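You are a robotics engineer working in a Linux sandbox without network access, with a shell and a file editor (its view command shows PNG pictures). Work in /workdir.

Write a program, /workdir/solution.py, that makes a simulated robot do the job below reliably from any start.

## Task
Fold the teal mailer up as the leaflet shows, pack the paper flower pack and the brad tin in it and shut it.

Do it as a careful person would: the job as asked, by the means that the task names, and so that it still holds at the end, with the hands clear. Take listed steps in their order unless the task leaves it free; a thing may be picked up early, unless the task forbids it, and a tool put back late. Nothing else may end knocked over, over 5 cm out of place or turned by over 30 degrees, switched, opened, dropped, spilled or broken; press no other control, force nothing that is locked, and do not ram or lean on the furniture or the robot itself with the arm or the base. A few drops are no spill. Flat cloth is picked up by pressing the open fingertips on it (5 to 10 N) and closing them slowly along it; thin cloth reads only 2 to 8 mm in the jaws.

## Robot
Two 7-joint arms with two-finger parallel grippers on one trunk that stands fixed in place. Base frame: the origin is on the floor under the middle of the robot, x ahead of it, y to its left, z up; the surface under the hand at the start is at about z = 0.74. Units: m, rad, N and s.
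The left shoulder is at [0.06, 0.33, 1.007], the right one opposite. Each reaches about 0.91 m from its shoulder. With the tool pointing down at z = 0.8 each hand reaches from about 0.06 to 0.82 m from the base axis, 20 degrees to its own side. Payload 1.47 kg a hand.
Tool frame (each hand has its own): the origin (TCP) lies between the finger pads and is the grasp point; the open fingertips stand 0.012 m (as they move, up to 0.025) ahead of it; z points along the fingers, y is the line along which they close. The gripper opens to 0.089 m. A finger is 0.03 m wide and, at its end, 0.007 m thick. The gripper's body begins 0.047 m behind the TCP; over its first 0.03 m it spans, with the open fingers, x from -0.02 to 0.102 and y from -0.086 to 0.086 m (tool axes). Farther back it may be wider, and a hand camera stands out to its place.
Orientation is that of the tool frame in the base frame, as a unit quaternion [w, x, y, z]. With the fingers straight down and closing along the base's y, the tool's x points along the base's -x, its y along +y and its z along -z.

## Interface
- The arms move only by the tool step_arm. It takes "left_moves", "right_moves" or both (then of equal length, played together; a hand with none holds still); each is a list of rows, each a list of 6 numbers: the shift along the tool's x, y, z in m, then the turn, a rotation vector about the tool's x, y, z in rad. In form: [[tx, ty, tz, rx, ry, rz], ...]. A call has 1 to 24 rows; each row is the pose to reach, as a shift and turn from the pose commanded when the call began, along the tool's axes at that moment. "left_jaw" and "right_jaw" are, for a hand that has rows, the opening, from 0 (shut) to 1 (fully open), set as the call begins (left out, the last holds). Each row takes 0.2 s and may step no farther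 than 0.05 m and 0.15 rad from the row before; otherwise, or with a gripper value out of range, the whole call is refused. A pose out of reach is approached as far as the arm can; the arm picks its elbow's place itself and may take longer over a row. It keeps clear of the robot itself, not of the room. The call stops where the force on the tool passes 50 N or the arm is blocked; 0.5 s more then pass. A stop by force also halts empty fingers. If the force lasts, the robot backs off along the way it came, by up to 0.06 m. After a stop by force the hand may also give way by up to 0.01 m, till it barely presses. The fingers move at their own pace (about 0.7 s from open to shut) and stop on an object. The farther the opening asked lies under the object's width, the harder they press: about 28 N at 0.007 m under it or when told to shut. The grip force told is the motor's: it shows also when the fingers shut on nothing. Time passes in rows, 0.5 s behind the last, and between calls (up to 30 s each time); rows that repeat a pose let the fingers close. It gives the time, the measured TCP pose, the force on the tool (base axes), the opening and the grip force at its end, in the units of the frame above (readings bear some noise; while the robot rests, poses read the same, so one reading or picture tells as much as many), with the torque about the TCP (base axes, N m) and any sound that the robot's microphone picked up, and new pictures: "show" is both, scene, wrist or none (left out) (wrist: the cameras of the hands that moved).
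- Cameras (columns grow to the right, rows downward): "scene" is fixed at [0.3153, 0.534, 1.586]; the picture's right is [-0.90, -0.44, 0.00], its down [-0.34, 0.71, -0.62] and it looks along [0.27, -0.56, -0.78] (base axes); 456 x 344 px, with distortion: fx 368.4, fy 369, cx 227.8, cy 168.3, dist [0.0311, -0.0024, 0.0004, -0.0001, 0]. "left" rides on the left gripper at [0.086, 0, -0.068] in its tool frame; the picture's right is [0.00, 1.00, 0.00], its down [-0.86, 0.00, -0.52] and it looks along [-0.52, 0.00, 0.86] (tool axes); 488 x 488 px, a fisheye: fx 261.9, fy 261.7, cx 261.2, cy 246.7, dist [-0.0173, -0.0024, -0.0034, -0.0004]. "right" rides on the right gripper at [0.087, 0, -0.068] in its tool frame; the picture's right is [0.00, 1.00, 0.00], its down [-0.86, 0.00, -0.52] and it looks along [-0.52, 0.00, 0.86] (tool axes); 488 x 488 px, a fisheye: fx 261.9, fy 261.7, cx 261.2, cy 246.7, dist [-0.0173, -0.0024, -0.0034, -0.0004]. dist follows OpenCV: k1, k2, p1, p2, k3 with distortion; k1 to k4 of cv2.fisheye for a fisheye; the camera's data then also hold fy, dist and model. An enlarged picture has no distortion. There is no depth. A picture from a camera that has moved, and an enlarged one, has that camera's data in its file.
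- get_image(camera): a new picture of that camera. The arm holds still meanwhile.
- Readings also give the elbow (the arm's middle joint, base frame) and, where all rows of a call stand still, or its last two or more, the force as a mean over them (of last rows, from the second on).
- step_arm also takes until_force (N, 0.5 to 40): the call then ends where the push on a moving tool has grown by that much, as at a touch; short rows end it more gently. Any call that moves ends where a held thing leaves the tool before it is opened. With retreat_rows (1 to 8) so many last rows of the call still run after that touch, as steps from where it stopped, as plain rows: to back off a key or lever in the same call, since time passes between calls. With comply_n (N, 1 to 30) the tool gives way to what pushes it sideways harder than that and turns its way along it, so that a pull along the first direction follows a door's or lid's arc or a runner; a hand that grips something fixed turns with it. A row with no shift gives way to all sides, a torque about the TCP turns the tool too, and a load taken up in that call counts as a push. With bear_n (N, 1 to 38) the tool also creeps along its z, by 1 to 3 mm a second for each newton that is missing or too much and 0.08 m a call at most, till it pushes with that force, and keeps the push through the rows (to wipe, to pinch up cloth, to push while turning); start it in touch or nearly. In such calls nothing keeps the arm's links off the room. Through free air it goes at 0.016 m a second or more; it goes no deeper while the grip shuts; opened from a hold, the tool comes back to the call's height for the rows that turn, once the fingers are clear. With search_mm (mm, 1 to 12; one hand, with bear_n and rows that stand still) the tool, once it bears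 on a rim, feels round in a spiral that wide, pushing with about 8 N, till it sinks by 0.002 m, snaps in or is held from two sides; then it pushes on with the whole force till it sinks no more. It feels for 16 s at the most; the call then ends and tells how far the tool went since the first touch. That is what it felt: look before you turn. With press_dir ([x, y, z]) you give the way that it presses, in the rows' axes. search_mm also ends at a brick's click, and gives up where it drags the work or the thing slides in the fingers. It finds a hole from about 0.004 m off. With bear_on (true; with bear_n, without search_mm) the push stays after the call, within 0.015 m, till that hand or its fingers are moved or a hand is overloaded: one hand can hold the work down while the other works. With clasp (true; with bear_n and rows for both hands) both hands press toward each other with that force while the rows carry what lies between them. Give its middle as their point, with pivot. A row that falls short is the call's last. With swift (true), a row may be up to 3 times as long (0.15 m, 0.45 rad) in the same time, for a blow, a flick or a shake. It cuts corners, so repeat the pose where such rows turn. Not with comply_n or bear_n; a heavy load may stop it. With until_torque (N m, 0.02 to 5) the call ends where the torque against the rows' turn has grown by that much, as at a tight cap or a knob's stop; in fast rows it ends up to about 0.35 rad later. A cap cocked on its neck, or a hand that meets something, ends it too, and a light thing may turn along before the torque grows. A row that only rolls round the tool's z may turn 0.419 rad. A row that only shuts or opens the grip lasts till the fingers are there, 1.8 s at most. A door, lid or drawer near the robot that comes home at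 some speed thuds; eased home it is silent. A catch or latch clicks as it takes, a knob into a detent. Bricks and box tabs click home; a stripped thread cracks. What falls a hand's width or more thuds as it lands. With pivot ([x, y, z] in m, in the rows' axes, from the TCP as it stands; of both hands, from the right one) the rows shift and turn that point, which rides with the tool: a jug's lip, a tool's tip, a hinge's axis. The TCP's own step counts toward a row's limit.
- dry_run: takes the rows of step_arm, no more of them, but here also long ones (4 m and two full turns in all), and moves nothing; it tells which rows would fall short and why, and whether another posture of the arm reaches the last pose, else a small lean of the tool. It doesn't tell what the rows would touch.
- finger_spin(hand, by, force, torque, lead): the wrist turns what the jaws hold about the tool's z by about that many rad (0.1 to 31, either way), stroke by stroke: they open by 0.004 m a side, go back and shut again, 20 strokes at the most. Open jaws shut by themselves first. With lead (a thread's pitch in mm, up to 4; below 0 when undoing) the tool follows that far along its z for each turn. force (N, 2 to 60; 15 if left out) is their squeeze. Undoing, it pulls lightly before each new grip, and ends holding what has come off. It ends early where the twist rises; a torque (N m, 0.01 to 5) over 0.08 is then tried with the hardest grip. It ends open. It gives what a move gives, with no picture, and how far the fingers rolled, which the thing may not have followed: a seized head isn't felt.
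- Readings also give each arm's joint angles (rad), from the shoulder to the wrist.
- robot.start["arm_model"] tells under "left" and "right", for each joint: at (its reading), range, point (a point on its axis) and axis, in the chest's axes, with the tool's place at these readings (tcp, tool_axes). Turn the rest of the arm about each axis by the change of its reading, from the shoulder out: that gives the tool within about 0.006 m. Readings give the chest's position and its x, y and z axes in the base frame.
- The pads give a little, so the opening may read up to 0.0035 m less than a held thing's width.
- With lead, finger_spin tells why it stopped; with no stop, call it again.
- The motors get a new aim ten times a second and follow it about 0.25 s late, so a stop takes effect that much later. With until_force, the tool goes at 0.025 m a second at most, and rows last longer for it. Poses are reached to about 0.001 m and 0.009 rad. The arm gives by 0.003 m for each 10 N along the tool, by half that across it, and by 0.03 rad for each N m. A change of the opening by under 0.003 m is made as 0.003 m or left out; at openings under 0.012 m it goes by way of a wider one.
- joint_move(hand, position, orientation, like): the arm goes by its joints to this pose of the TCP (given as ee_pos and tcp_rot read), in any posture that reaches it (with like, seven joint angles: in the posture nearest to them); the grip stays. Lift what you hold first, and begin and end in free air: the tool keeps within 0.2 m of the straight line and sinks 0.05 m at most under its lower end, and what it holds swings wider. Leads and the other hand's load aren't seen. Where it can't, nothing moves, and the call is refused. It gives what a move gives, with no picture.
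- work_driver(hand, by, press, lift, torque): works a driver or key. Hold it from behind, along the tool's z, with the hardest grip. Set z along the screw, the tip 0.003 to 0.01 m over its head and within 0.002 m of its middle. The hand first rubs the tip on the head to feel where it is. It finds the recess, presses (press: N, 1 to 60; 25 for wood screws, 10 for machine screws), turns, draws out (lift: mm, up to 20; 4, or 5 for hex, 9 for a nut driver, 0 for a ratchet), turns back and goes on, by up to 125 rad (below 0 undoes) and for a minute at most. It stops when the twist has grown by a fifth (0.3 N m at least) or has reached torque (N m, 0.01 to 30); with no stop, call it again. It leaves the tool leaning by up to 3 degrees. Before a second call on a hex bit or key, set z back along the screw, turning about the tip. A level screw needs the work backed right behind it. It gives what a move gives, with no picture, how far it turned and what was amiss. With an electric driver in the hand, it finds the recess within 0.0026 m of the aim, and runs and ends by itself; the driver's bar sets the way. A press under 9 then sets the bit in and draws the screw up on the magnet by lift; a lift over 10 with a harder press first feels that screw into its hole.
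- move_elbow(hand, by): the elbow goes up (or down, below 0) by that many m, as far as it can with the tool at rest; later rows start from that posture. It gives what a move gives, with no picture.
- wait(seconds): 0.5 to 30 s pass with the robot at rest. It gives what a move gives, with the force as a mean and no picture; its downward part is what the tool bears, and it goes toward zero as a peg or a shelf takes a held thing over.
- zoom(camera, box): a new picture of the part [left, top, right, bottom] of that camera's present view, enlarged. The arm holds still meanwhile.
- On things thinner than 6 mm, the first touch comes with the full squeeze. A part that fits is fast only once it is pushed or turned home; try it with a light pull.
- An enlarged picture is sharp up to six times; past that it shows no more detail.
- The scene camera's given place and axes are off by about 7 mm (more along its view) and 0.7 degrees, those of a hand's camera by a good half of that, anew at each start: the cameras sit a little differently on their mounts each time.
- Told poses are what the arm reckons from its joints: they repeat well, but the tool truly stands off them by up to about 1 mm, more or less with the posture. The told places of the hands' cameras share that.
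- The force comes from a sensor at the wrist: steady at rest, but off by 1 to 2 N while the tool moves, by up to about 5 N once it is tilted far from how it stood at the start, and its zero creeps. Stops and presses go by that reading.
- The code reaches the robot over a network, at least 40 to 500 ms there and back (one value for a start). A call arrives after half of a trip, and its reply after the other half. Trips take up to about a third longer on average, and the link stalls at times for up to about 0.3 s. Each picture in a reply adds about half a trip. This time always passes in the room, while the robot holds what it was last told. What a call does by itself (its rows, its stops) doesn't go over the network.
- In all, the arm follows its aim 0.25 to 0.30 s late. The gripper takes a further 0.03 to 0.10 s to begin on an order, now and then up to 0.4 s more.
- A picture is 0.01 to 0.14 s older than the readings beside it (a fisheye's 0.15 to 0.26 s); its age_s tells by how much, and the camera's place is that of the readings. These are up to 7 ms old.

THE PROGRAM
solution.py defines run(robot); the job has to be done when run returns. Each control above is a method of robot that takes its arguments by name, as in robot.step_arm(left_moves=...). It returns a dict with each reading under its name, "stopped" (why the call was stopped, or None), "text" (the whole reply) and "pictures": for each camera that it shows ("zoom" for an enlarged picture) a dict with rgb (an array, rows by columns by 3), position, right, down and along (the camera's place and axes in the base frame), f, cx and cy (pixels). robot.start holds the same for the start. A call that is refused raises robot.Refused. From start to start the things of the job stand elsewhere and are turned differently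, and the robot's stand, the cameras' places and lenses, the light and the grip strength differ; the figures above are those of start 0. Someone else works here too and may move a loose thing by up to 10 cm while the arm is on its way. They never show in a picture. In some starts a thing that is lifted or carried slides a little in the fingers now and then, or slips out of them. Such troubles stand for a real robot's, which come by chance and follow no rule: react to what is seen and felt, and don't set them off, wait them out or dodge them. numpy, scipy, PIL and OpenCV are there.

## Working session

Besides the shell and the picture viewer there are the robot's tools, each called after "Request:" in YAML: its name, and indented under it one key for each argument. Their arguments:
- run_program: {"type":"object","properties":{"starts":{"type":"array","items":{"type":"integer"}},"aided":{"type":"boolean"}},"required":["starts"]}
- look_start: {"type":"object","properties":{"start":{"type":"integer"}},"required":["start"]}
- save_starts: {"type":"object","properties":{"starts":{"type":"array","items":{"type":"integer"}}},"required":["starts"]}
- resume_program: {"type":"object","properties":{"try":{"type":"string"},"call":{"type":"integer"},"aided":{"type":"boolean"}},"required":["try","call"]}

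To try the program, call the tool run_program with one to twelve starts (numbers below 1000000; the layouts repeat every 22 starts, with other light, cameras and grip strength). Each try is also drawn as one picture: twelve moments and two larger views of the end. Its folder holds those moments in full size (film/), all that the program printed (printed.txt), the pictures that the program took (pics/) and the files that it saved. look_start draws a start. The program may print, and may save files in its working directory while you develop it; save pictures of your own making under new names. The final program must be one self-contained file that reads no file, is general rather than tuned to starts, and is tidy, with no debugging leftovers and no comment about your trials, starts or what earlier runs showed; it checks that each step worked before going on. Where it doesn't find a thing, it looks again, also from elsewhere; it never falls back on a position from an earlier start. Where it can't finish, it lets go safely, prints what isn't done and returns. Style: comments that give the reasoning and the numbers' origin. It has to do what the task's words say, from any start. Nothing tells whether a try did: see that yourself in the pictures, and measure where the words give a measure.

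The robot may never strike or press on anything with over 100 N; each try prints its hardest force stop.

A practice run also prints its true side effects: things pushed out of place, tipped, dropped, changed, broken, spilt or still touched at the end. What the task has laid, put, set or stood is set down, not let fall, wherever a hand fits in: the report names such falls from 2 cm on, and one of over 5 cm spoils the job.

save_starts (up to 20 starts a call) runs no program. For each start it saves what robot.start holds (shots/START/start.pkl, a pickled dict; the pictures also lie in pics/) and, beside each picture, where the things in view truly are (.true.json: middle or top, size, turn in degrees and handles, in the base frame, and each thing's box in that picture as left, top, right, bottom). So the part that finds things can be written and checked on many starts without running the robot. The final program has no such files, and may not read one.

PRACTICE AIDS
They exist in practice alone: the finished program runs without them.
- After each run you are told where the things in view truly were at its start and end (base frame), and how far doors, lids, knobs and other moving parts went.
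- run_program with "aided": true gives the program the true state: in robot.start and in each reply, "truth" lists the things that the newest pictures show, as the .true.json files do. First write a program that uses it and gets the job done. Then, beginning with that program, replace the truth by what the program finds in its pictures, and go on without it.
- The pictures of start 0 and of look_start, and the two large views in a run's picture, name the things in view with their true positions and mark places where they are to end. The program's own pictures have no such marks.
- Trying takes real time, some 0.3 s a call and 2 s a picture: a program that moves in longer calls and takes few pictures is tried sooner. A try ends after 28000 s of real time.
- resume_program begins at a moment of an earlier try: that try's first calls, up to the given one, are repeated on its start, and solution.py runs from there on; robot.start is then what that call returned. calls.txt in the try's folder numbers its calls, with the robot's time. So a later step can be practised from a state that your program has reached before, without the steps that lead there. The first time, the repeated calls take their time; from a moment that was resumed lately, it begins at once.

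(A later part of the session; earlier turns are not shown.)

View /workdir/w/m_scene0.png

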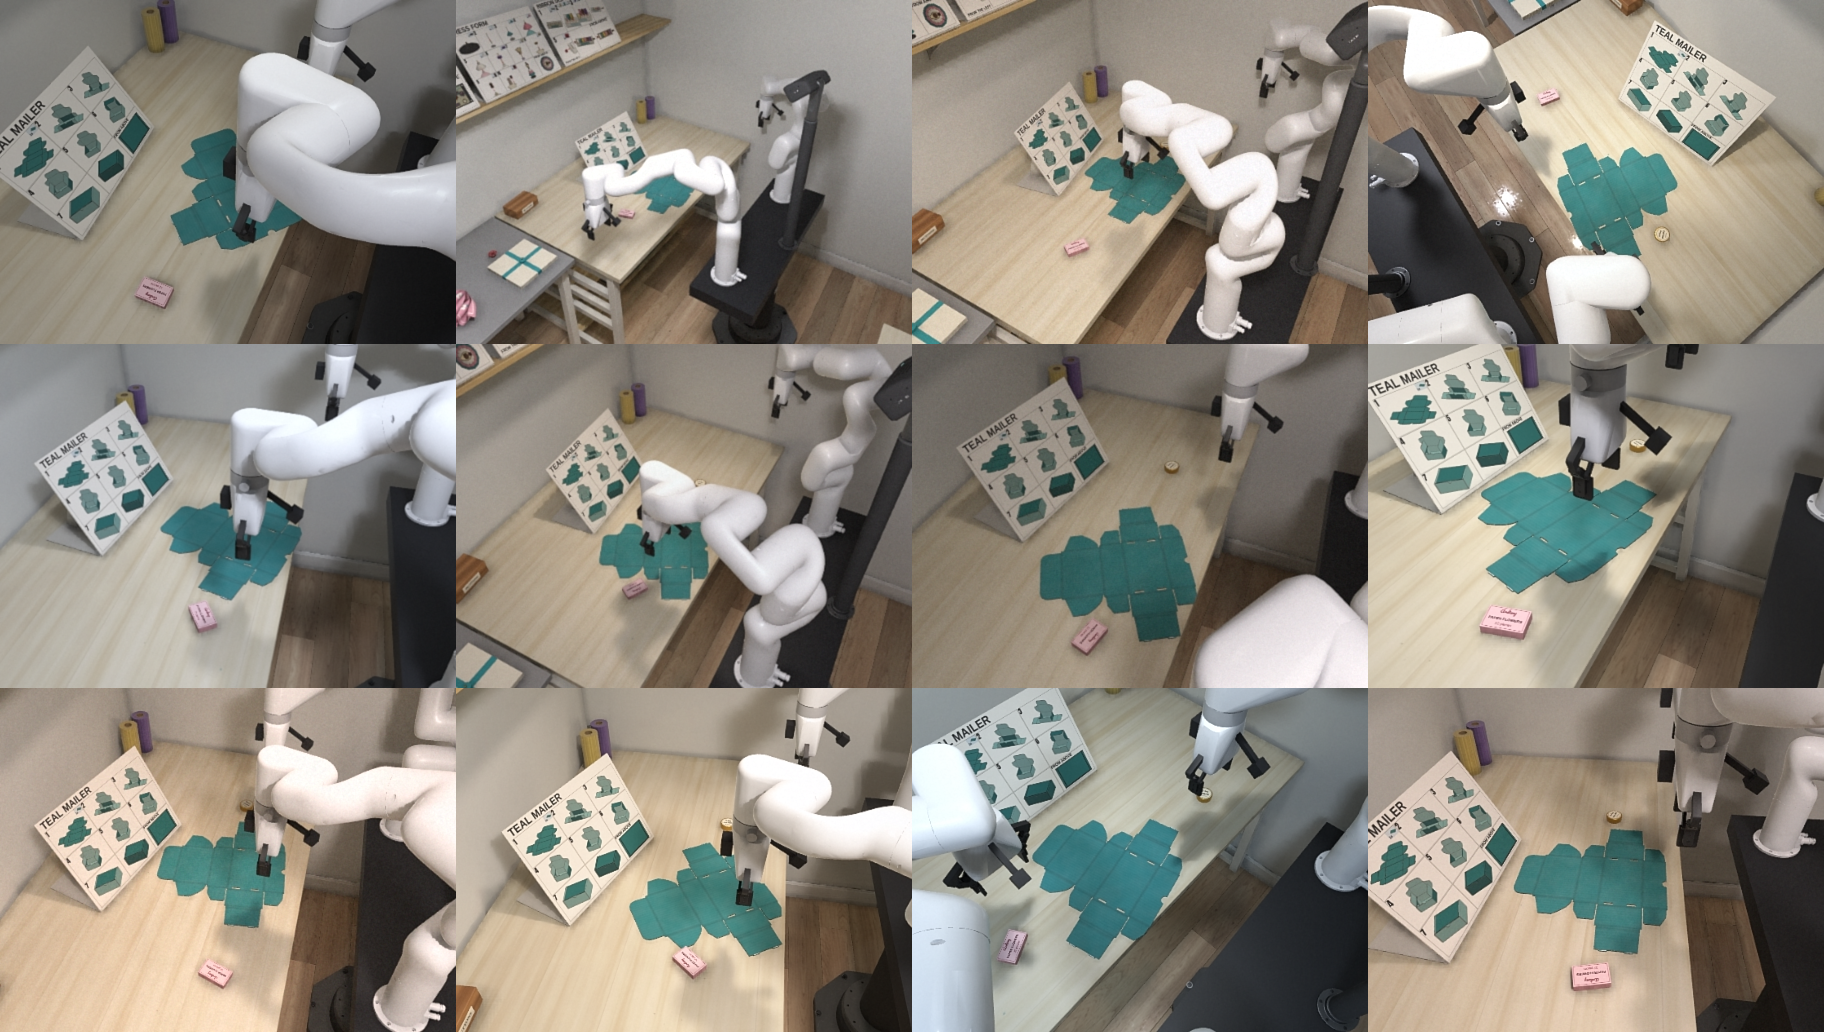

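View /workdir/w/m_right0.png

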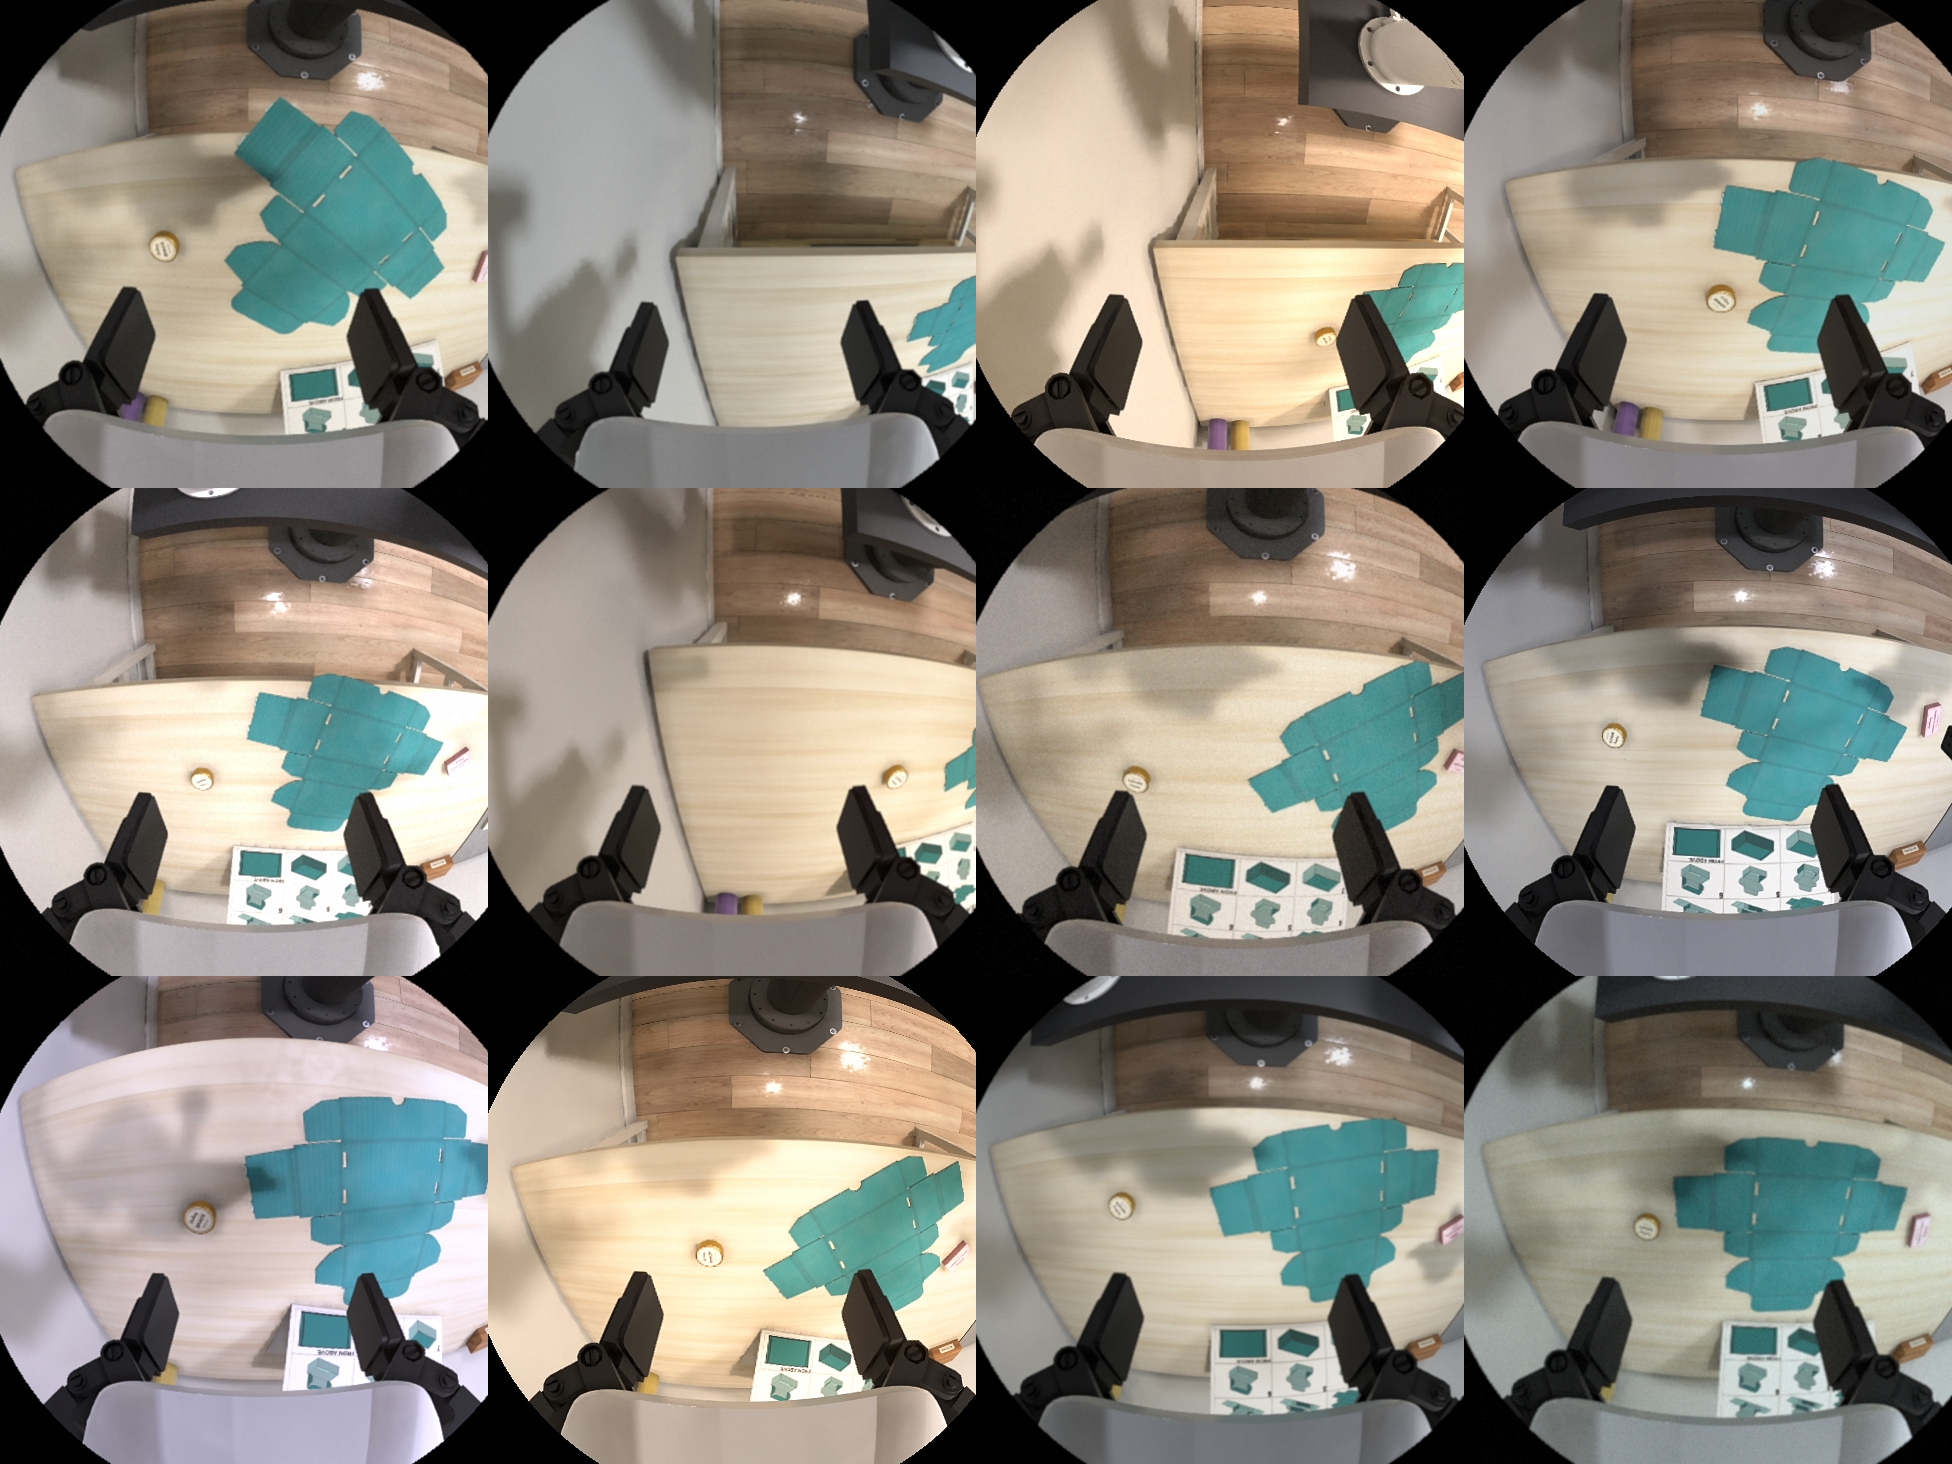

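```bash
cd /workdir; cat > solution.py <<'E'
import numpy as np, pickle
from PIL import Image
def run(robot):
    print(robot.start.get('truth'))
    for i,b in enumerate([(0,10,180,190),(20,50,80,110),(50,30,110,90),(95,15,155,75),(30,90,100,160),(75,70,135,130),(115,45,175,105),(50,125,110,185),(90,95,150,155),(120,75,180,135),(105,120,295,250)]):
        r=robot.zoom(camera='scene',box=list(b))
        p=r['pictures']['zoom']; print(p['rgb'].shape,{k:v for k,v in p.items() if k!='rgb'})
        Image.fromarray(p['rgb']).save(f'z{i}.png')
    print(r['text'])
E
```

```text
(no output)
```

Request:
run_program:
  starts: [7]
  aided: true

```text
start 7: the program ran to its end; ended at 6 s after 11 calls; force stops 0; side effects: none; picture: runs/003_start7/film.png
truly, at the start (base frame, m): teal mailer middle [0.551, -0.014, 0.741], turned -106.0 degrees; paper flower pack middle [0.539, 0.272, 0.749], turned -165.0 degrees; teal mailer inside top [0.555, -0.015, 0.743], turned -106.0 degrees; brad tin middle [0.574, -0.402, 0.749], turned -27.0 degrees; teal mailer left front ear middle [0.5, 0.113, 0.741], turned to -0.0 degrees (shut 90.0, open 0.0); teal mailer front wall middle [0.47, 0.009, 0.741], turned to 0.0 degrees (shut 90.0, open 0.0); teal mailer left outer wall middle [0.583, 0.101, 0.741], turned to -0.0 degrees (shut 90.0, open 0.0); teal mailer left wall top middle [0.592, 0.134, 0.741], turned to 0.0 degrees (shut 90.0, open 0.0); teal mailer left inner wall middle [0.601, 0.166, 0.741], turned to 0.0 degrees (shut 90.0, open 0.0); teal mailer right front ear middle [0.442, -0.096, 0.741], turned to -0.0 degrees (shut 90.0, open 0.0); teal mailer left back ear middle [0.659, 0.069, 0.741], turned to 0.0 degrees (shut 90.0,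 open 0.0); teal mailer back wall middle [0.632, -0.036, 0.741], turned to -0.0 degrees (shut 90.0, open 0.0); teal mailer right outer wall middle [0.519, -0.128, 0.741], turned to -0.0 degrees (shut 90.0, open 0.0); teal mailer right inner wall middle [0.501, -0.193, 0.741], turned to 0.0 degrees (shut 90.0, open 0.0); teal mailer right wall top middle [0.51, -0.161, 0.741], turned to 0.0 degrees (shut 90.0, open 0.0); teal mailer right back ear middle [0.601, -0.14, 0.741], turned to 0.0 degrees (shut 90.0, open 0.0)
truly, at the end (base frame, m): teal mailer middle [0.551, -0.014, 0.741], turned -106.0 degrees; paper flower pack middle [0.539, 0.272, 0.749], turned -165.0 degrees; teal mailer inside top [0.555, -0.015, 0.743], turned -106.0 degrees; brad tin middle [0.574, -0.402, 0.749], turned -27.0 degrees; teal mailer left front ear middle [0.5, 0.113, 0.741], turned to -0.0 degrees (shut 90.0, open 0.0); teal mailer front wall middle [0.47, 0.009, 0.741], turned to 0.0 degrees (shut 90.0, open 0.0); teal mailer left outer wall middle [0.583, 0.101, 0.741], turned to -0.0 degrees (shut 90.0, open 0.0); teal mailer left wall top middle [0.592, 0.134, 0.741], turned to 0.0 degrees (shut 90.0, open 0.0); teal mailer left inner wall middle [0.601, 0.166, 0.741], turned to 0.0 degrees (shut 90.0, open 0.0); teal mailer right front ear middle [0.442, -0.096, 0.741], turned to -0.0 degrees (shut 90.0, open 0.0); teal mailer left back ear middle [0.659, 0.069, 0.741], turned to 0.0 degrees (shut 90.0, open 0.0); teal mailer back wall middle [0.632, -0.036, 0.741], turned to -0.0 degrees (shut 90.0, open 0.0); teal mailer right outer wall middle [0.519, -0.128, 0.741], turned to -0.0 degrees (shut 90.0, open 0.0); teal mailer right inner wall middle [0.501, -0.193, 0.741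], turned to 0.0 degrees (shut 90.0, open 0.0); teal mailer right wall top middle [0.51, -0.161, 0.741], turned to 0.0 degrees (shut 90.0, open 0.0); teal mailer right back ear middle [0.601, -0.14, 0.741], turned to 0.0 degrees (shut 90.0, open 0.0)
truly, parts that move: teal mailer left front ear turns from 90 (shut) to 0 (open) degrees: -0 at the start, -0 to -0 on the way, -0 at the end; teal mailer front wall turns from 90 (shut) to 0 (open) degrees: 0 at the start, 0 to 0 on the way, 0 at the end; teal mailer left outer wall turns from 90 (shut) to 0 (open) degrees: -0 at the start, -0 to -0 on the way, -0 at the end; teal mailer left wall top turns from 90 (shut) to 0 (open) degrees: 0 at the start, 0 to 0 on the way, 0 at the end; teal mailer left inner wall turns from 90 (shut) to 0 (open) degrees: 0 at the start, 0 to 0 on the way, 0 at the end; teal mailer right front ear turns from 90 (shut) to 0 (open) degrees: -0 at the start, -0 to -0 on the way, -0 at the end; teal mailer left back ear turns from 90 (shut) to 0 (open) degrees: 0 at the start, 0 to 0 on the way, 0 at the end; teal mailer back wall turns from 90 (shut) to 0 (open) degrees: -0 at the start, -0 to -0 on the way, -0 at the end
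47, 0.6334, 1.3434]), 'right': array([-0.8958, -0.4445,  0.    ]), 'down': array([-0.2637,  0.5315, -0.805 ]), 'along': array([ 0.3578, -0.7211, -0.5933]), 'f': 2539.6, 'cx': 1254.2, 'cy': 682.7, 'age_s': 0.082}
(347, 456, 3) {'position': array([0.1947, 0.6334, 1.3434]), 'right': array([-0.8958, -0.4445,  0.    ]), 'down': array([-0.2637,  0.5315, -0.805 ]), 'along': array([ 0.3578, -0.7211, -0.5933]), 'f': 2543.1, 'cx': 1082.9, 'cy': 799.3, 'age_s': 0.058}
(347, 456, 3) {'position': array([0.1947, 0.6334, 1.3434]), 'right': array([-0.8958, -0.4445,  0.    ]), 'down': array([-0.2637,  0.5315, -0.805 ]), 'along': array([ 0.3578, -0.7211, -0.5933]), 'f': 2543.1, 'cx': 823.3, 'cy': 886.8, 'age_s': 0.11}
(347, 456, 3) {'position': array([0.1947, 0.6334, 1.3434]), 'right': array([-0.8958, -0.4445,  0.    ]), 'down': array([-0.2637,  0.5315, -0.805 ]), 'along': array([ 0.3578, -0.7211, -0.5933]), 'f': 2175.6, 'cx': 1033.9, 'cy': 388.0, 'age_s': 0.085}
(347, 456, 3) {'position': array([0.1947, 0.6334, 1.3434]), 'right': array([-0.8958, -0.4445,  0.    ]), 'down': array([-0.2637,  0.5315, -0.805 ]), 'along': array([ 0.3578, -0.7211, -0.5933]), 'f': 2532.7, 'cx': 936.9, 'cy': 567.4, 'age_s': 0.08}
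(347, 456, 3) {'position': array([0.1947, 0.6334, 1.3434]), 'right': array([-0.8958, -0.4445,  0.    ]), 'down': array([-0.2637,  0.5315, -0.805 ]), 'along': array([ 0.3578, -0.7211, -0.5933]), 'f': 2536.2, 'cx': 706.9, 'cy': 712.4, 'age_s': 0.066}
(347, 456, 3) {'position': array([0.1947, 0.6334, 1.3434]), 'right': array([-0.8958, -0.4445,  0.    ]), 'down': array([-0.2637,  0.5315, -0.805 ]), 'along': array([ 0.3578, -0.7211, -0.5933]), 'f': 2536.2, 'cx': 1082.0, 'cy': 250.1, 'age_s': 0.071}
(347, 456, 3) {'position': array([0.1947, 0.6334, 1.3434]), 'right': array([-0.8958, -0.4445,  0.    ]), 'down': array([-0.2637,  0.5315, -0.805 ]), 'along': array([ 0.3578, -0.7211, -0.5933]), 'f': 2532.7, 'cx': 850.7, 'cy': 423.4, 'age_s': 0.066}
(347, 456, 3) {'position': array([0.1947, 0.6334, 1.3434]), 'right': array([-0.8958, -0.4445,  0.    ]), 'down': array([-0.2637,  0.5315, -0.805 ]), 'along': array([ 0.3578, -0.7211, -0.5933]), 'f': 2536.2, 'cx': 678.6, 'cy': 539.5, 'age_s': 0.062}
(347, 456, 3) {'position': array([0.1947, 0.6334, 1.3434]), 'right': array([-0.8958, -0.4445,  0.    ]), 'down': array([-0.2637,  0.5315, -0.805 ]), 'along': array([ 0.3578, -0.7211, -0.5933]), 'f': 1051.0, 'cx': 294.4, 'cy': 133.4, 'age_s': 0.114}
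2.40 times; it has an f, cx and cy of its own
```

```bash
cd /workdir; ls runs/003_start7 runs/003_start7/*/; cat runs/003_start7/calls.txt | head -5; cat > w/mont.py <<'E'
import sys
from PIL import Image, ImageDraw
def mont(files,out,cols=3,w=None,crop=None):
    ims=[Image.open(f).convert('RGB') for f in files]
    if crop: ims=[i.crop(crop) for i in ims]
    if w: ims=[i.resize((w,int(i.height*w/i.width)),Image.LANCZOS) for i in ims]
    W=max(i.width for i in ims);H=max(i.height for i in ims)
    im=Image.new('RGB',(W*cols,H*((len(ims)+cols-1)//cols)))
    for k,i in enumerate(ims):
        ImageDraw.Draw(i).text((2,2),files[k].split('/')[-1][:-4],fill=(255,255,0))
        im.paste(i,(W*(k%cols),H*(k//cols)))
    im.save(out)
if __name__=='__main__':
    mont(sys.argv[4:],sys.argv[1],int(sys.argv[2]),int(sys.argv[3]))
E
python3 w/mont.py w/a.png 3 0 runs/003_start7/z{1,2,3,4,5,6,7,8,9}.png
```

```text
runs/003_start7:
calls.txt
film
film.png
pics
printed.txt
solution.py
z0.png
z1.png
z10.png
z2.png
z3.png
z4.png
z5.png
z6.png
z7.png
z8.png
z9.png

runs/003_start7/film/:
00_0s.png
01_0s.png
02_0s.png
03_5s.png
04_5s.png
05_5s.png
06_5s.png
07_5s.png
08_5s.png
09_6s.png
10_6s.png
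11_6s.png

runs/003_start7/pics/:
000_left.json
000_left.png
000_right.json
000_right.png
000_scene.json
000_scene.png
001_zoom.json
001_zoom.png
002_zoom.json
002_zoom.png
003_zoom.json
003_zoom.png
004_zoom.json
004_zoom.png
005_zoom.json
005_zoom.png
006_zoom.json
006_zoom.png
007_zoom.json
007_zoom.png
008_zoom.json
008_zoom.png
009_zoom.json
009_zoom.png
010_zoom.json
010_zoom.png
011_zoom.json
011_zoom.png
1 0.2 s zoom
2 0.7 s zoom
3 1.2 s zoom
4 1.7 s zoom
5 2.2 s zoom
```

View /workdir/w/a.png

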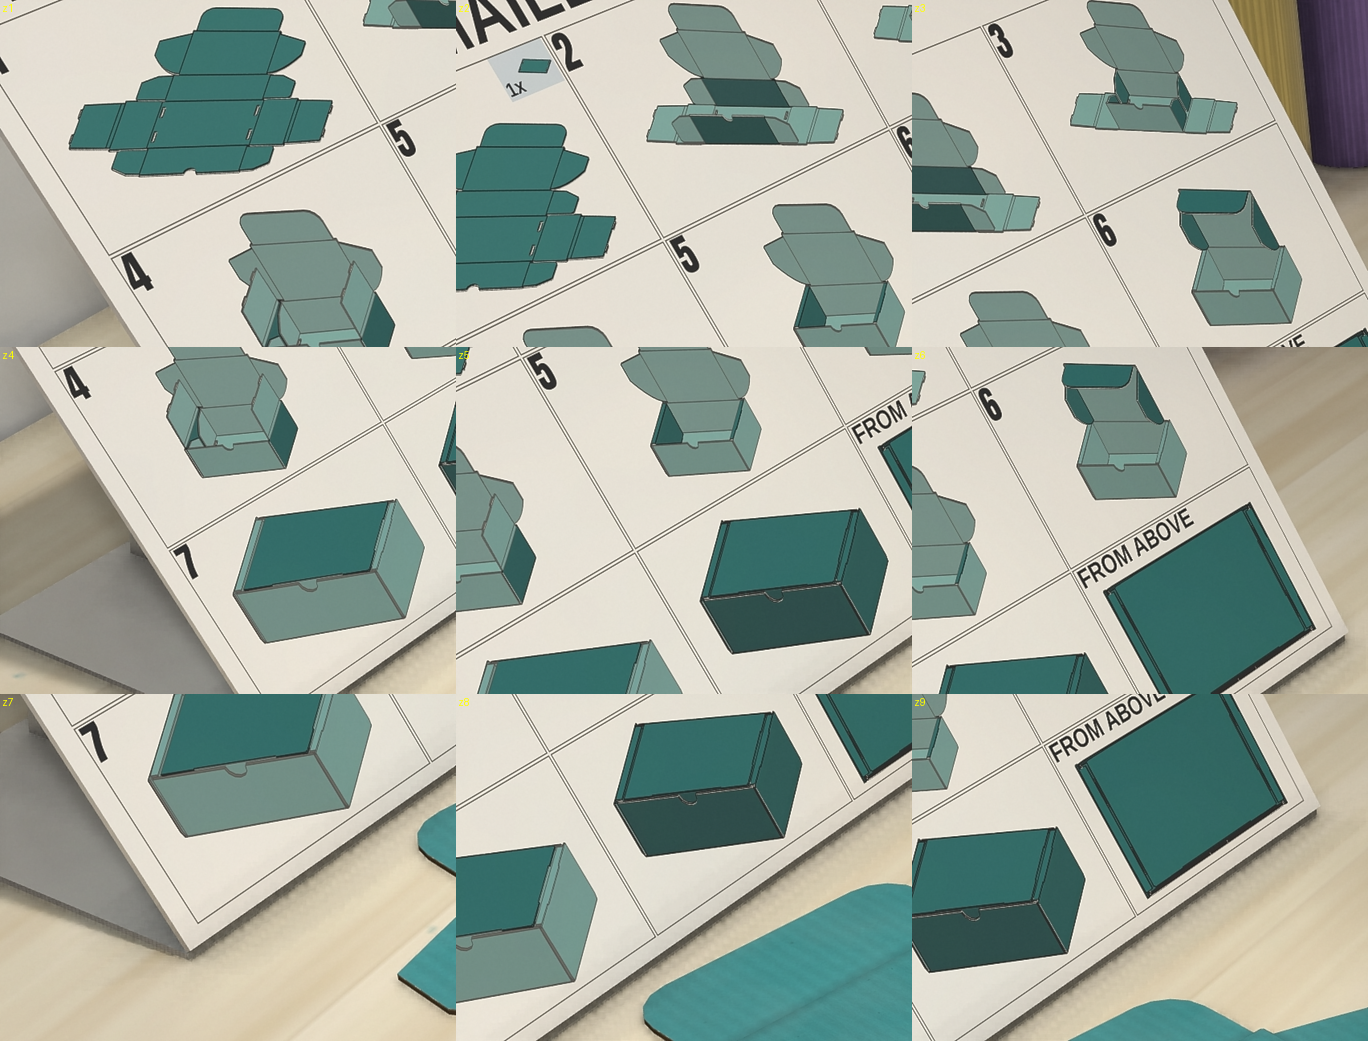

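```bash
cd /workdir; cat > w/geo.py <<'E'
import json,numpy as np,collections
A=collections.defaultdict(lambda:collections.defaultdict(list))
for s in range(22):
    T={}
    for c in ('scene','left','right'):
        for t in json.load(open(f'shots/{s}/pics/000_{c}.true.json'))['things']: T[t['name']]=t
    if 'teal mailer right wall top' not in T or 'teal mailer left wall top' not in T: continue
    m=T['teal mailer'];c=np.array(m['centre'])
    d=np.array(T['teal mailer left wall top']['centre'])-np.array(T['teal mailer right wall top']['centre'])
    th=np.arctan2(d[1],d[0])-np.pi/2
    R=np.array([[np.cos(th),-np.sin(th),0],[np.sin(th),np.cos(th),0],[0,0,1]])
    for n,t in T.items():
        if 'pivot' in t:
            for k in ('centre','pivot'): A[n][k].append(R.T@(np.array(t[k])-c))
            A[n]['axis'].append(R.T@np.array(t['axis'])/1000)
            for h in t.get('handles',[]): A[n]['h'].append(R.T@(np.array(h)-c))
            A[n]['so'].append(np.array(t['shut_open'])/1000)
np.set_printoptions(precision=1,suppress=True)
for n in sorted(A): print(n[12:].ljust(18),len(A[n]['centre']),*[f"{k}{np.mean(v,0)*1000}" for k,v in A[n].items()], np.std(A[n]['pivot'],0).max().round(4))
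E
python3 w/geo.py
```

```text
back wall          12 centre[83.9  0.1  0. ] pivot[53.4 -0.   0. ] axis[ 0. -1.  0.] so[90.  0.] 0.0003
front wall         15 centre[-83.9   0.1   0. ] pivot[-53.6  -0.    0. ] axis[-0.  1.  0.] so[90.  0.] 0.0004
left back ear      8 centre[ 82.4 108.6   0. ] pivot[84.7 84.9  0. ] axis[1. 0. 0.] h[ 78.8 126.4   0. ] so[90.  0.] 0.0005
left front ear     14 centre[-82.8 108.3   0. ] pivot[-84.8  85.    0. ] axis[1. 0. 0.] h[-78.8 126.4   0. ] so[90.  0.] 0.0004
left inner wall    12 centre[  0.1 186.1   0. ] pivot[ -0.1 156.1   0. ] axis[1. 0. 0.] h[ -0.1 208.4   0. ] so[90.  0.] 0.0004
left lid wing      3 centre[166.8  99.3   0. ] pivot[164.7  76.9   0. ] axis[1. 0. 0.] h[177.4 120.8   0. ] so[90.  0.] 0.0004
left outer wall    14 centre[ -0.1 119.    0. ] pivot[-0.  88.3  0. ] axis[1. 0. 0.] so[90.  0.] 0.0004
left wall top      15 centre[ -0.1 152.9   0. ] pivot[ -0.2 149.2   0. ] axis[1. 0. 0.] so[90.  0.] 0.0004
lid                4 centre[166.1  -0.4   0. ] pivot[114.1  -0.4   0. ] axis[ 0. -1.  0.] so[90.  0.] 0.0004
right back ear     13 centre[  82.5 -108.5    0. ] pivot[ 84.6 -84.9   0. ] axis[-1. -0.  0.] h[  78.6 -126.5    0. ] so[90.  0.] 0.0004
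right front ear    15 centre[ -82.8 -108.5    0. ] pivot[-84.9 -85.    0. ] axis[-1. -0.  0.] h[ -78.9 -126.3    0. ] so[90.  0.] 0.0003
right inner wall   15 centre[  -0.1 -186.1    0. ] pivot[  -0.2 -156.     0. ] axis[-1. -0.  0.] h[  -0.  -208.3    0. ] so[90.  0.] 0.0003
right lid wing     7 centre[166.6 -99.4   0. ] pivot[164.8 -77.    0. ] axis[-1. -0.  0.] h[ 177.2 -121.1    0. ] so[90.  0.] 0.0007
right outer wall   15 centre[   0.  -118.9    0. ] pivot[ -0.1 -88.3   0. ] axis[-1. -0.  0.] so[90.  0.] 0.0004
right wall top     15 centre[  -0.1 -152.7    0. ] pivot[  -0.1 -149.3    0. ] axis[-1. -0.  0.] so[90.  0.] 0.0005
```

```bash
cd /workdir; cat > w/lib.py <<'E'
import numpy as np, pickle, cv2
from PIL import Image
from scipy.spatial.transform import Rotation as Rot
np.set_printoptions(precision=1,suppress=True,linewidth=200)
def q2R(q): return Rot.from_quat([q[1],q[2],q[3],q[0]]).as_matrix()
def R2q(R):
    q=Rot.from_matrix(R).as_quat(); return [float(q[3]),float(q[0]),float(q[1]),float(q[2])]
def rv(v): return Rot.from_rotvec(v).as_matrix()
def Rz(d): return rv([0,0,np.radians(d)])
def Ry(d): return rv([0,np.radians(d),0])
def Rx(d): return rv([np.radians(d),0,0])
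DOWN=np.diag([-1.,1,-1])
V=lambda *a: np.array(a,float)
class Bot:
    def __init__(s,robot):
        s.r=robot; s.last=robot.start; s.cmd={}; s.jaw={}; s.T={}; s.n=0
        for h in ('left','right'): s.sync(h); s.jaw[h]=min(1,s.last[h+'_finger_gap']/0.0888)
        s.note(robot.start)
    def note(s,r):
        s.last=r
        t=r.get('truth')
        if t:
            if isinstance(t,dict): t=t['things']
            for x in t: s.T[x['name'].replace('teal mailer ','')]=x
            s.fresh=[x['name'].replace('teal mailer ','') for x in t]
    def pose(s,h): return np.array(s.last[h+'_ee_pos']),q2R(s.last[h+'_tcp_rot'])
    def force(s,h): return np.array(s.last[h+'_wrist_force'])
    def sync(s,h): s.cmd[h]=s.pose(h)
    def path(s,h,way,step,ang):
        p,R=s.cmd[h]; out=[]
        for p1,R1 in way:
            if R1 is None: R1=R
            w=Rot.from_matrix(R.T@R1).as_rotvec()
            n=int(max(1,np.ceil(np.linalg.norm(p1-p)/step-1e-6),np.ceil(np.linalg.norm(w)/ang-1e-6)))
            out+=[(p+(p1-p)*k/n,R@rv(w*k/n)) for k in range(1,n+1)]
            p,R=p1,R1
        return out
    def go(s,step=0.04,ang=0.13,jaw={},hold=0,**kw):
        P={h:s.path(h,kw.pop(h),step,ang) for h in ('left','right') if h in kw}
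        n=max(len(v) for v in P.values())+hold
        for h in P: P[h]+=[P[h][-1]]*(n-len(P[h]))
        show=kw.pop('show',None)
        for i in range(0,n,24):
            a=dict(kw)
            for h in P:
                p0,R0=s.cmd[h]
                a[h+'_moves']=[[float(x) for x in np.r_[R0.T@(p-p0),Rot.from_matrix(R0.T@R).as_rotvec()]] for p,R in P[h][i:i+24]]
                if h in jaw: a[h+'_jaw']=jaw[h]; s.jaw[h]=jaw[h]
            if show and i+24>=n: a['show']=show
            r=s.r.step_arm(**a); s.note(r); s.n+=1
            if r['stopped']:
                for h in P: s.sync(h)
                print('   stopped:',r['stopped']); return r
            for h in P: s.cmd[h]=P[h][min(n,i+24)-1]
        for h in P:
            e=np.linalg.norm(s.pose(h)[0]-s.cmd[h][0])
            if e>0.004: print('   off',h,round(e*1000,1),[l for l in r['text'].split('\n') if not l.startswith(('left_','right_','chest','time'))][:3])
        return r
    def pic(s,cam,name=None):
        r=s.r.get_image(camera=cam); s.n+=1
        t=r.get('truth'); l=s.last; s.note(r); s.last=l
        p=r['pictures'][cam]
        if name: save(p,name)
        return p
    def zoom(s,cam,box,name=None):
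        r=s.r.zoom(camera=cam,box=[float(b) for b in box]); s.n+=1
        l=s.last; s.note(r); s.last=l
        p=r['pictures']['zoom']
        if name: save(p,name)
        return p
def save(p,name):
    Image.fromarray(p['rgb']).save(name+'.png'); pickle.dump(p,open(name+'.pkl','wb'))
def project(c,X):
    d=np.asarray(X,float)-c['position']; x,y,z=d@c['right'],d@c['down'],d@c['along']
    if c.get('model')=='fisheye':
        r=np.hypot(x,y)+1e-12; t=np.arctan2(r,z); k=c['dist']
        td=t*(1+k[0]*t**2+k[1]*t**4+k[2]*t**6+k[3]*t**8); x,y=x/r*td,y/r*td
    else:
        x,y=x/z,y/z
        if 'dist' in c:
            k1,k2,p1,p2,k3=c['dist']; r2=x*x+y*y; g=1+k1*r2+k2*r2**2+k3*r2**3
            x,y=x*g+2*p1*x*y+p2*(r2+2*x*x),y*g+p1*(r2+2*y*y)+2*p2*x*y
    return np.stack([c['f']*x+c['cx'],c.get('fy',c['f'])*y+c['cy']],-1)
def true_frame(T):
    m=T['teal mailer']; c=np.array(m['centre']); c[2]=0.74; th=m['yaw']+90
    best=None
    for a,b,nom in (('left wall top','right wall top',90),):
        pass
    return c,th
E
cat > w/e1.py <<'E'
def run(robot):
    b=Bot(robot)
    c,th=true_frame(b.T); print(c,th, type(robot.start['truth']))
    R=Rz(th)
    W=lambda u,v,z: c+R@V(u,v,z)/1000
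    Rl=R@Ry(31)@DOWN
    def campose(X,Rt): return X-Rt@V(0.086,0,-0.068),Rt
    b.go(left=[(V(.4,.45,1.0),DOWN)],right=[campose(W(60,0,330),Rl)])
    p=b.pic('right','top'); print(b.last['text']); print(b.T.keys())
    for k in b.T:
        if 'lid' in k or 'tuck' in k or 'flap' in k: print(b.T[k])
    for i,(u,v) in enumerate([(-60,-110),(-60,0),(-60,110),(0,-150),(0,150),(70,-100),(70,100),(70,0),(190,-70),(190,70)]):
        x,y=project(p,W(u,v,3)); b.zoom('right',[x-62,y-62,x+62,y+62],f'z{i}')
    # look at the gripper
    b.go(right=[(V(.45,-.3,.9),DOWN)],left=[(V(.5,.3,.9),DOWN)],jaw={'left':0})
    p=b.pic('scene','s'); x,y=project(p,V(.5,.3,.95)); b.zoom('scene',[x-80,y-60,x+80,y+60],'g0')
    b.go(left=[(V(.5,.3,.9),Rz(90)@DOWN)]); b.zoom('scene',[x-80,y-60,x+80,y+60],'g1')
    b.go(left=[(V(.5,.3,.9),Rz(90)@DOWN)],jaw={'left':1},hold=4); b.zoom('scene',[x-80,y-60,x+80,y+60],'g2')
    for j in (1,.75,.5,.25,0):
        b.go(left=[(V(.46,.26,.772),DOWN)],jaw={'left':j},hold=4)
        r=b.go(left=[(V(.46,.26,.745),DOWN)],step=0.002,until_force=3)
        print(j,r['left_ee_pos'],r['left_wrist_force'],r['left_finger_gap'],r['time'])
        if j==0: print(r['text'])
        r=b.go(left=[(V(.46,.26,.78),DOWN)])
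        print(r['left_ee_pos'],r['left_wrist_force'])
E
cat > w/mk.sh <<'E'
#!/bin/bash
cd /workdir; cat w/lib.py "$@" > solution.py; python3 -m py_compile solution.py
E
chmod +x w/mk.sh; w/mk.sh w/e1.py
```

```text
(no output)
```

Request:
run_program:
  starts: [13]
  aided: true

```text
start 13: the program ran to its end; ended at 44 s after 34 calls; force stops 0; side effects: none; picture: runs/004_start13/film.png
truly, at the start (base frame, m): teal mailer middle [0.536, -0.007, 0.741], turned -84.0 degrees; paper flower pack middle [0.558, 0.322, 0.749], turned 82.0 degrees; teal mailer inside top [0.54, -0.007, 0.743], turned -84.0 degrees; brad tin middle [0.56, -0.358, 0.749], turned 81.0 degrees; teal mailer left inner wall middle [0.516, 0.178, 0.741], turned to 0.0 degrees (shut 90.0, open 0.0); teal mailer left wall top middle [0.519, 0.145, 0.741], turned to 0.0 degrees (shut 90.0, open 0.0); teal mailer right inner wall middle [0.556, -0.192, 0.741], turned to 0.0 degrees (shut 90.0, open 0.0); teal mailer right wall top middle [0.552, -0.159, 0.741], turned to 0.0 degrees (shut 90.0, open 0.0); teal mailer left outer wall middle [0.523, 0.111, 0.741], turned to -0.0 degrees (shut 90.0, open 0.0); teal mailer right front ear middle [0.465, -0.124, 0.741], turned to -0.0 degrees (shut 90.0, open 0.0); teal mailer left front ear middle [0.442, 0.092, 0.741], turned to -0.0 degrees (shut 90.0, open 0.0); teal mailer right outer wall middle [0.549, -0.125, 0.741], turned to -0.0 degrees (shut 90.0, open 0.0); teal mailer left back ear middle [0.606, 0.11, 0.741], turned to 0.0 degrees (shut 90.0, open 0.0); teal mailer right back ear middle [0.63, -0.106, 0.741], turned to 0.0 degrees (shut 90.0, open 0.0); teal mailer front wall middle [0.453,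 -0.016, 0.741], turned to 0.0 degrees (shut 90.0, open 0.0); teal mailer left lid wing middle [0.691, 0.11, 0.741], turned to 0.0 degrees (shut 90.0, open 0.0)
truly, at the end (base frame, m): teal mailer middle [0.536, -0.007, 0.741], turned -84.0 degrees; paper flower pack middle [0.558, 0.322, 0.749], turned 82.0 degrees; teal mailer inside top [0.54, -0.007, 0.743], turned -84.0 degrees; brad tin middle [0.56, -0.358, 0.749], turned 81.0 degrees; teal mailer left inner wall middle [0.516, 0.178, 0.741], turned to 0.0 degrees (shut 90.0, open 0.0); teal mailer left wall top middle [0.519, 0.145, 0.741], turned to 0.0 degrees (shut 90.0, open 0.0); teal mailer left outer wall middle [0.523, 0.111, 0.741], turned to -0.0 degrees (shut 90.0, open 0.0); teal mailer left front ear middle [0.442, 0.092, 0.741], turned to -0.0 degrees (shut 90.0, open 0.0); teal mailer left back ear middle [0.606, 0.11, 0.741], turned to 0.0 degrees (shut 90.0, open 0.0); teal mailer right inner wall middle [0.556, -0.192, 0.741], turned to 0.0 degrees (shut 90.0, open 0.0); teal mailer left lid wing middle [0.691, 0.11, 0.741], turned to 0.0 degrees (shut 90.0, open 0.0); teal mailer front wall middle [0.453, -0.016, 0.741], turned to 0.0 degrees (shut 90.0, open 0.0); teal mailer right front ear middle [0.465, -0.124, 0.741], turned to -0.0 degrees (shut 90.0, open 0.0); teal mailer right wall top middle [0.552, -0.159, 0.741], turned to 0.0 degrees (shut 90.0, open 0.0); teal mailer back wall middle [0.62, 0.002, 0.741], turned to -0.0 degrees (shut 90.0, open 0.0); teal mailer right outer wall middle [0.549, -0.125, 0.741], turned to -0.0 degrees (shut 90.0, open 0.0)
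truly, parts that move: teal mailer left inner wall turns from 90 (shut) to 0 (open) degrees: 0 at the start, 0 to 0 on the way, 0 at the end; teal mailer left wall top turns from 90 (shut) to 0 (open) degrees: 0 at the start, 0 to 0 on the way, 0 at the end; teal mailer right inner wall turns from 90 (shut) to 0 (open) degrees: 0 at the start, 0 to 0 on the way, 0 at the end; teal mailer right wall top turns from 90 (shut) to 0 (open) degrees: 0 at the start, 0 to 0 on the way, 0 at the end; teal mailer left outer wall turns from 90 (shut) to 0 (open) degrees: -0 at the start, -0 to -0 on the way, -0 at the end; teal mailer right front ear turns from 90 (shut) to 0 (open) degrees: -0 at the start, -0 to -0 on the way, -0 at the end; teal mailer left front ear turns from 90 (shut) to 0 (open) degrees: -0 at the start, -0 to -0 on the way, -0 at the end; teal mailer right outer wall turns from 90 (shut) to 0 (open) degrees: -0 at the start, -0 to -0 on the way, -0 at the end
0.741], 'now': -0.0, 'shut_open': [90.0, 0.0]}
   off right 82.0 ["left joints allow a turn about the tool's z of: [0.698, -6.109]", "right joints allow a turn about the tool's z of: [6.283, -0.698]"]
   stopped: stopped in row 12 (left hand): the force on the tool changed by as much as was asked; the commanded pose now lies on the row's line, as far along as the tool got
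1 [0.4603, 0.2591, 0.7523] [-0.1, 0.2, 0.9] 0.0888 24.5
[0.4596, 0.2618, 0.7795] [0.4, -0.1, -0.1]
   stopped: stopped in row 8 (left hand): the force on the tool changed by as much as was asked; the commanded pose now lies on the row's line, as far along as the tool got
0.75 [0.4598, 0.2607, 0.7597] [0.3, 0.2, 0.6] 0.0672 29.4
[0.4594, 0.2601, 0.7795] [0.6, 0.4, -0.2]
   stopped: stopped in row 7 (left hand): the force on the tool changed by as much as was asked; the commanded pose now lies on the row's line, as far along as the tool got
0.5 [0.4598, 0.2599, 0.764] [-0.3, 0.5, 0.9] 0.0439 34.0
[0.4594, 0.2603, 0.7791] [0.4, 0.2, -0.3]
   stopped: stopped in row 5 (left hand): the force on the tool changed by as much as was asked; the commanded pose now lies on the row's line, as far along as the tool got
0.25 [0.4602, 0.2604, 0.7656] [0.1, 0.3, 0.3] 0.0221 38.2
[0.4602, 0.26, 0.78] [0.6, 0.1, 0.1]
   stopped: stopped in row 6 (left hand): the force on the tool changed by as much as was asked; the commanded pose now lies on the row's line, as far along as the tool got
0 [0.46, 0.2602, 0.7646] [-0.1, 0.0, 0.6] 0.0 42.6
time: 42.6
left_ee_pos: [0.46, 0.2602, 0.7646]
left_tcp_rot: [-0.001, -0.003, 1.0, -0.003]
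left_wrist_force: [-0.1, 0.0, 0.6]
left_torque: [0.01, 0.0, 0.01]
left_finger_gap: 0.0
left_grasp_force: 23.0
left_joint angles: [2.047, -0.607, -1.936, 2.416, -0.927, 0.721, -2.304]
left_elbow: [0.187, 0.4701, 1.2371]
right_ee_pos: [0.4095, -0.3663, 0.8745]
right_tcp_rot: [0.071, 0.015, 0.997, 0.003]
right_wrist_force: [0.1, -0.1, 0.1]
right_torque: [0.0, 0.03, 0.0]
right_finger_gap: 0.0888
right_grasp_force: 0.0
right_joint angles: [0.679, -0.501, -0.829, 2.7, -0.532, 0.719, -2.829]
right_elbow: [-0.0011, -0.4291, 1.2809]
left joints allow a turn about the tool's z of: [0.873, -5.934]
chest position: [0.0, -0.0001, 1.0069]
chest axes: [[1.0, 0.0, 0.0], [0.0, 1.0, 0.0], [0.0, 0.0, 1.0]]
stopped in row 6 (left hand): the force on the tool changed by as much as was asked; the commanded pose now lies on the row's line, as far along as the tool got
[0.46, 0.2595, 0.7801] [0.1, -0.2, 0.0]
```

```bash
cd /workdir; d=runs/004_start13; head -c 600 $d/printed.txt; grep -v "^left_\|^right_" $d/printed.txt | sed -n 2,16p | cut -c1-400; python3 w/mont.py w/a.png 3 0 $d/g{0,1,2}.png
cat > w/ortho.py <<'E'
import sys; sys.path.insert(0,'w')
from lib import *
d='runs/004_start13/'
c=V(.536,-.007,.74);R=Rz(6.3)
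S=3
us,vs=np.meshgrid(np.arange(300,-130,-1/S),np.arange(240,-240,-1/S),indexing='ij')
X=c+np.stack([us,vs,us*0+3],-1)@R.T/1000
out=None
for n in ['top']+[f'z{i}' for i in range(10)]:
    p=pickle.load(open(d+n+'.pkl','rb')); m=project(p,X).astype(np.float32)
    im=cv2.remap(p['rgb'],m[...,0],m[...,1],cv2.INTER_LINEAR)
    ok=(m>2).all(-1)&(m[...,0]<p['rgb'].shape[1]-3)&(m[...,1]<p['rgb'].shape[0]-3)
    if out is None: out=im
    out[ok]=im[ok]
for u in range(-120,300,20): cv2.putText(out,str(u),(0,int((300-u)*S)+4),0,.4,(255,0,0)); out[int((300-u)*S),::6]=(255,0,0)
for v in range(-220,240,20): cv2.putText(out,str(v),(int((240-v)*S)-10,12),0,.4,(255,0,0)); out[::6,int((240-v)*S)]=(255,0,0)
Image.fromarray(out).save('w/b.png')
E
python3 w/ortho.py
```

```text
[ 0.5 -0.   0.7] 6.0 <class 'list'>
   off right 84.0 ['right hand out of reach, approached as far as the arm can: row 6 (row 6: the arm is stretched; short by 0.006 m and 0.017 rad)', "left joints allow a turn about the tool's z of: [0.698, -6.283]", "right joints allow a turn about the tool's z of: [5.934, -0.175]"]
time: 2.4
left_ee_pos: [0.3998, 0.4499, 0.9998]
left_tcp_rot: [0.001, -0.001, 1.0, 0.0]
left_wrist_force: [0.3, -0.4, -0.1]
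left_torque: [0.05, 0.03, 0.0]
left_finger_gap: 0.0888
left_grasp_force: 0.0
left_joint angles: [1.007, -0.906, -0.983, 2.274, -0.717, 1.504, -2.822]
left_e   off right 84.0 ['right hand out of reach, approached as far as the arm can: row 6 (row 6: the arm is stretched; short by 0.006 m and 0.017 rad)', "left joints allow a turn about the tool's z of: [0.698, -6.283]", "right joints allow a turn about the tool's z of: [5.934, -0.175]"]
time: 2.4
right hand out of reach, approached as far as the arm can: row 6 (row 6: the arm is stretched; short by 0.006 m and 0.017 rad)
left joints allow a turn about the tool's z of: [0.698, -6.283]
right joints allow a turn about the tool's z of: [5.934, -0.175]
chest position: [0.0, -0.0002, 1.0069]
chest axes: [[1.0, 0.0001, 0.0], [-0.0001, 1.0, 0.0001], [0.0, -0.0001, 1.0]]
dict_keys(['teal mailer', 'paper flower pack', 'inside', 'brad tin', 'left inner wall', 'left wall top', 'right inner wall', 'right wall top', 'left outer wall', 'right front ear', 'left front ear', 'right outer wall', 'left back ear', 'right back ear', 'front wall', 'left lid wing', 'back wall', 'right lid wing', 'lid'])
{'name': 'teal mailer left lid wing', 'centre': [0.691, 0.11, 0.741], 'handles': [[0.699, 0.132, 0.741]], 'moves': 'turns', 'axis': [0.99, 0.11, 0.0], 'pivot': [0.691, 0.087, 0.741], 'now': 0.0, 'shut_open': [90.0, 0.0]}
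{'name': 'teal mailer right lid wing', 'centre': [0.712, -0.088, 0.741], 'handles': [[0.725, -0.108, 0.741]], 'moves': 'turns', 'axis': [-0.99, -0.11, 0.0], 'pivot': [0.708, -0.066, 0.741], 'now': 0.0, 'shut_open': [90.0, 0.0]}
{'name': 'teal mailer lid', 'centre': [0.701, 0.011, 0.741], 'moves': 'turns', 'axis': [0.11, -0.99, 0.0], 'pivot': [0.65, 0.005, 0.741], 'now': -0.0, 'shut_open': [90.0, 0.0]}
   off right 82.0 ["left joints allow a turn about the tool's z of: [0.698, -6.109]", "right joints allow a turn about the tool's z of: [6.283, -0.698]"]
   stopped: stopped in row 12 (left hand): the force on the tool changed by as much as was asked; the commanded pose now lies on the row's line, as far along as the tool got
1 [0.4603, 0.2591, 0.7523] [-0.1, 0.2, 0.9] 0.0888 24.5
[0.4596, 0.2618, 0.7795] [0.4, -0.1, -0.1]
```

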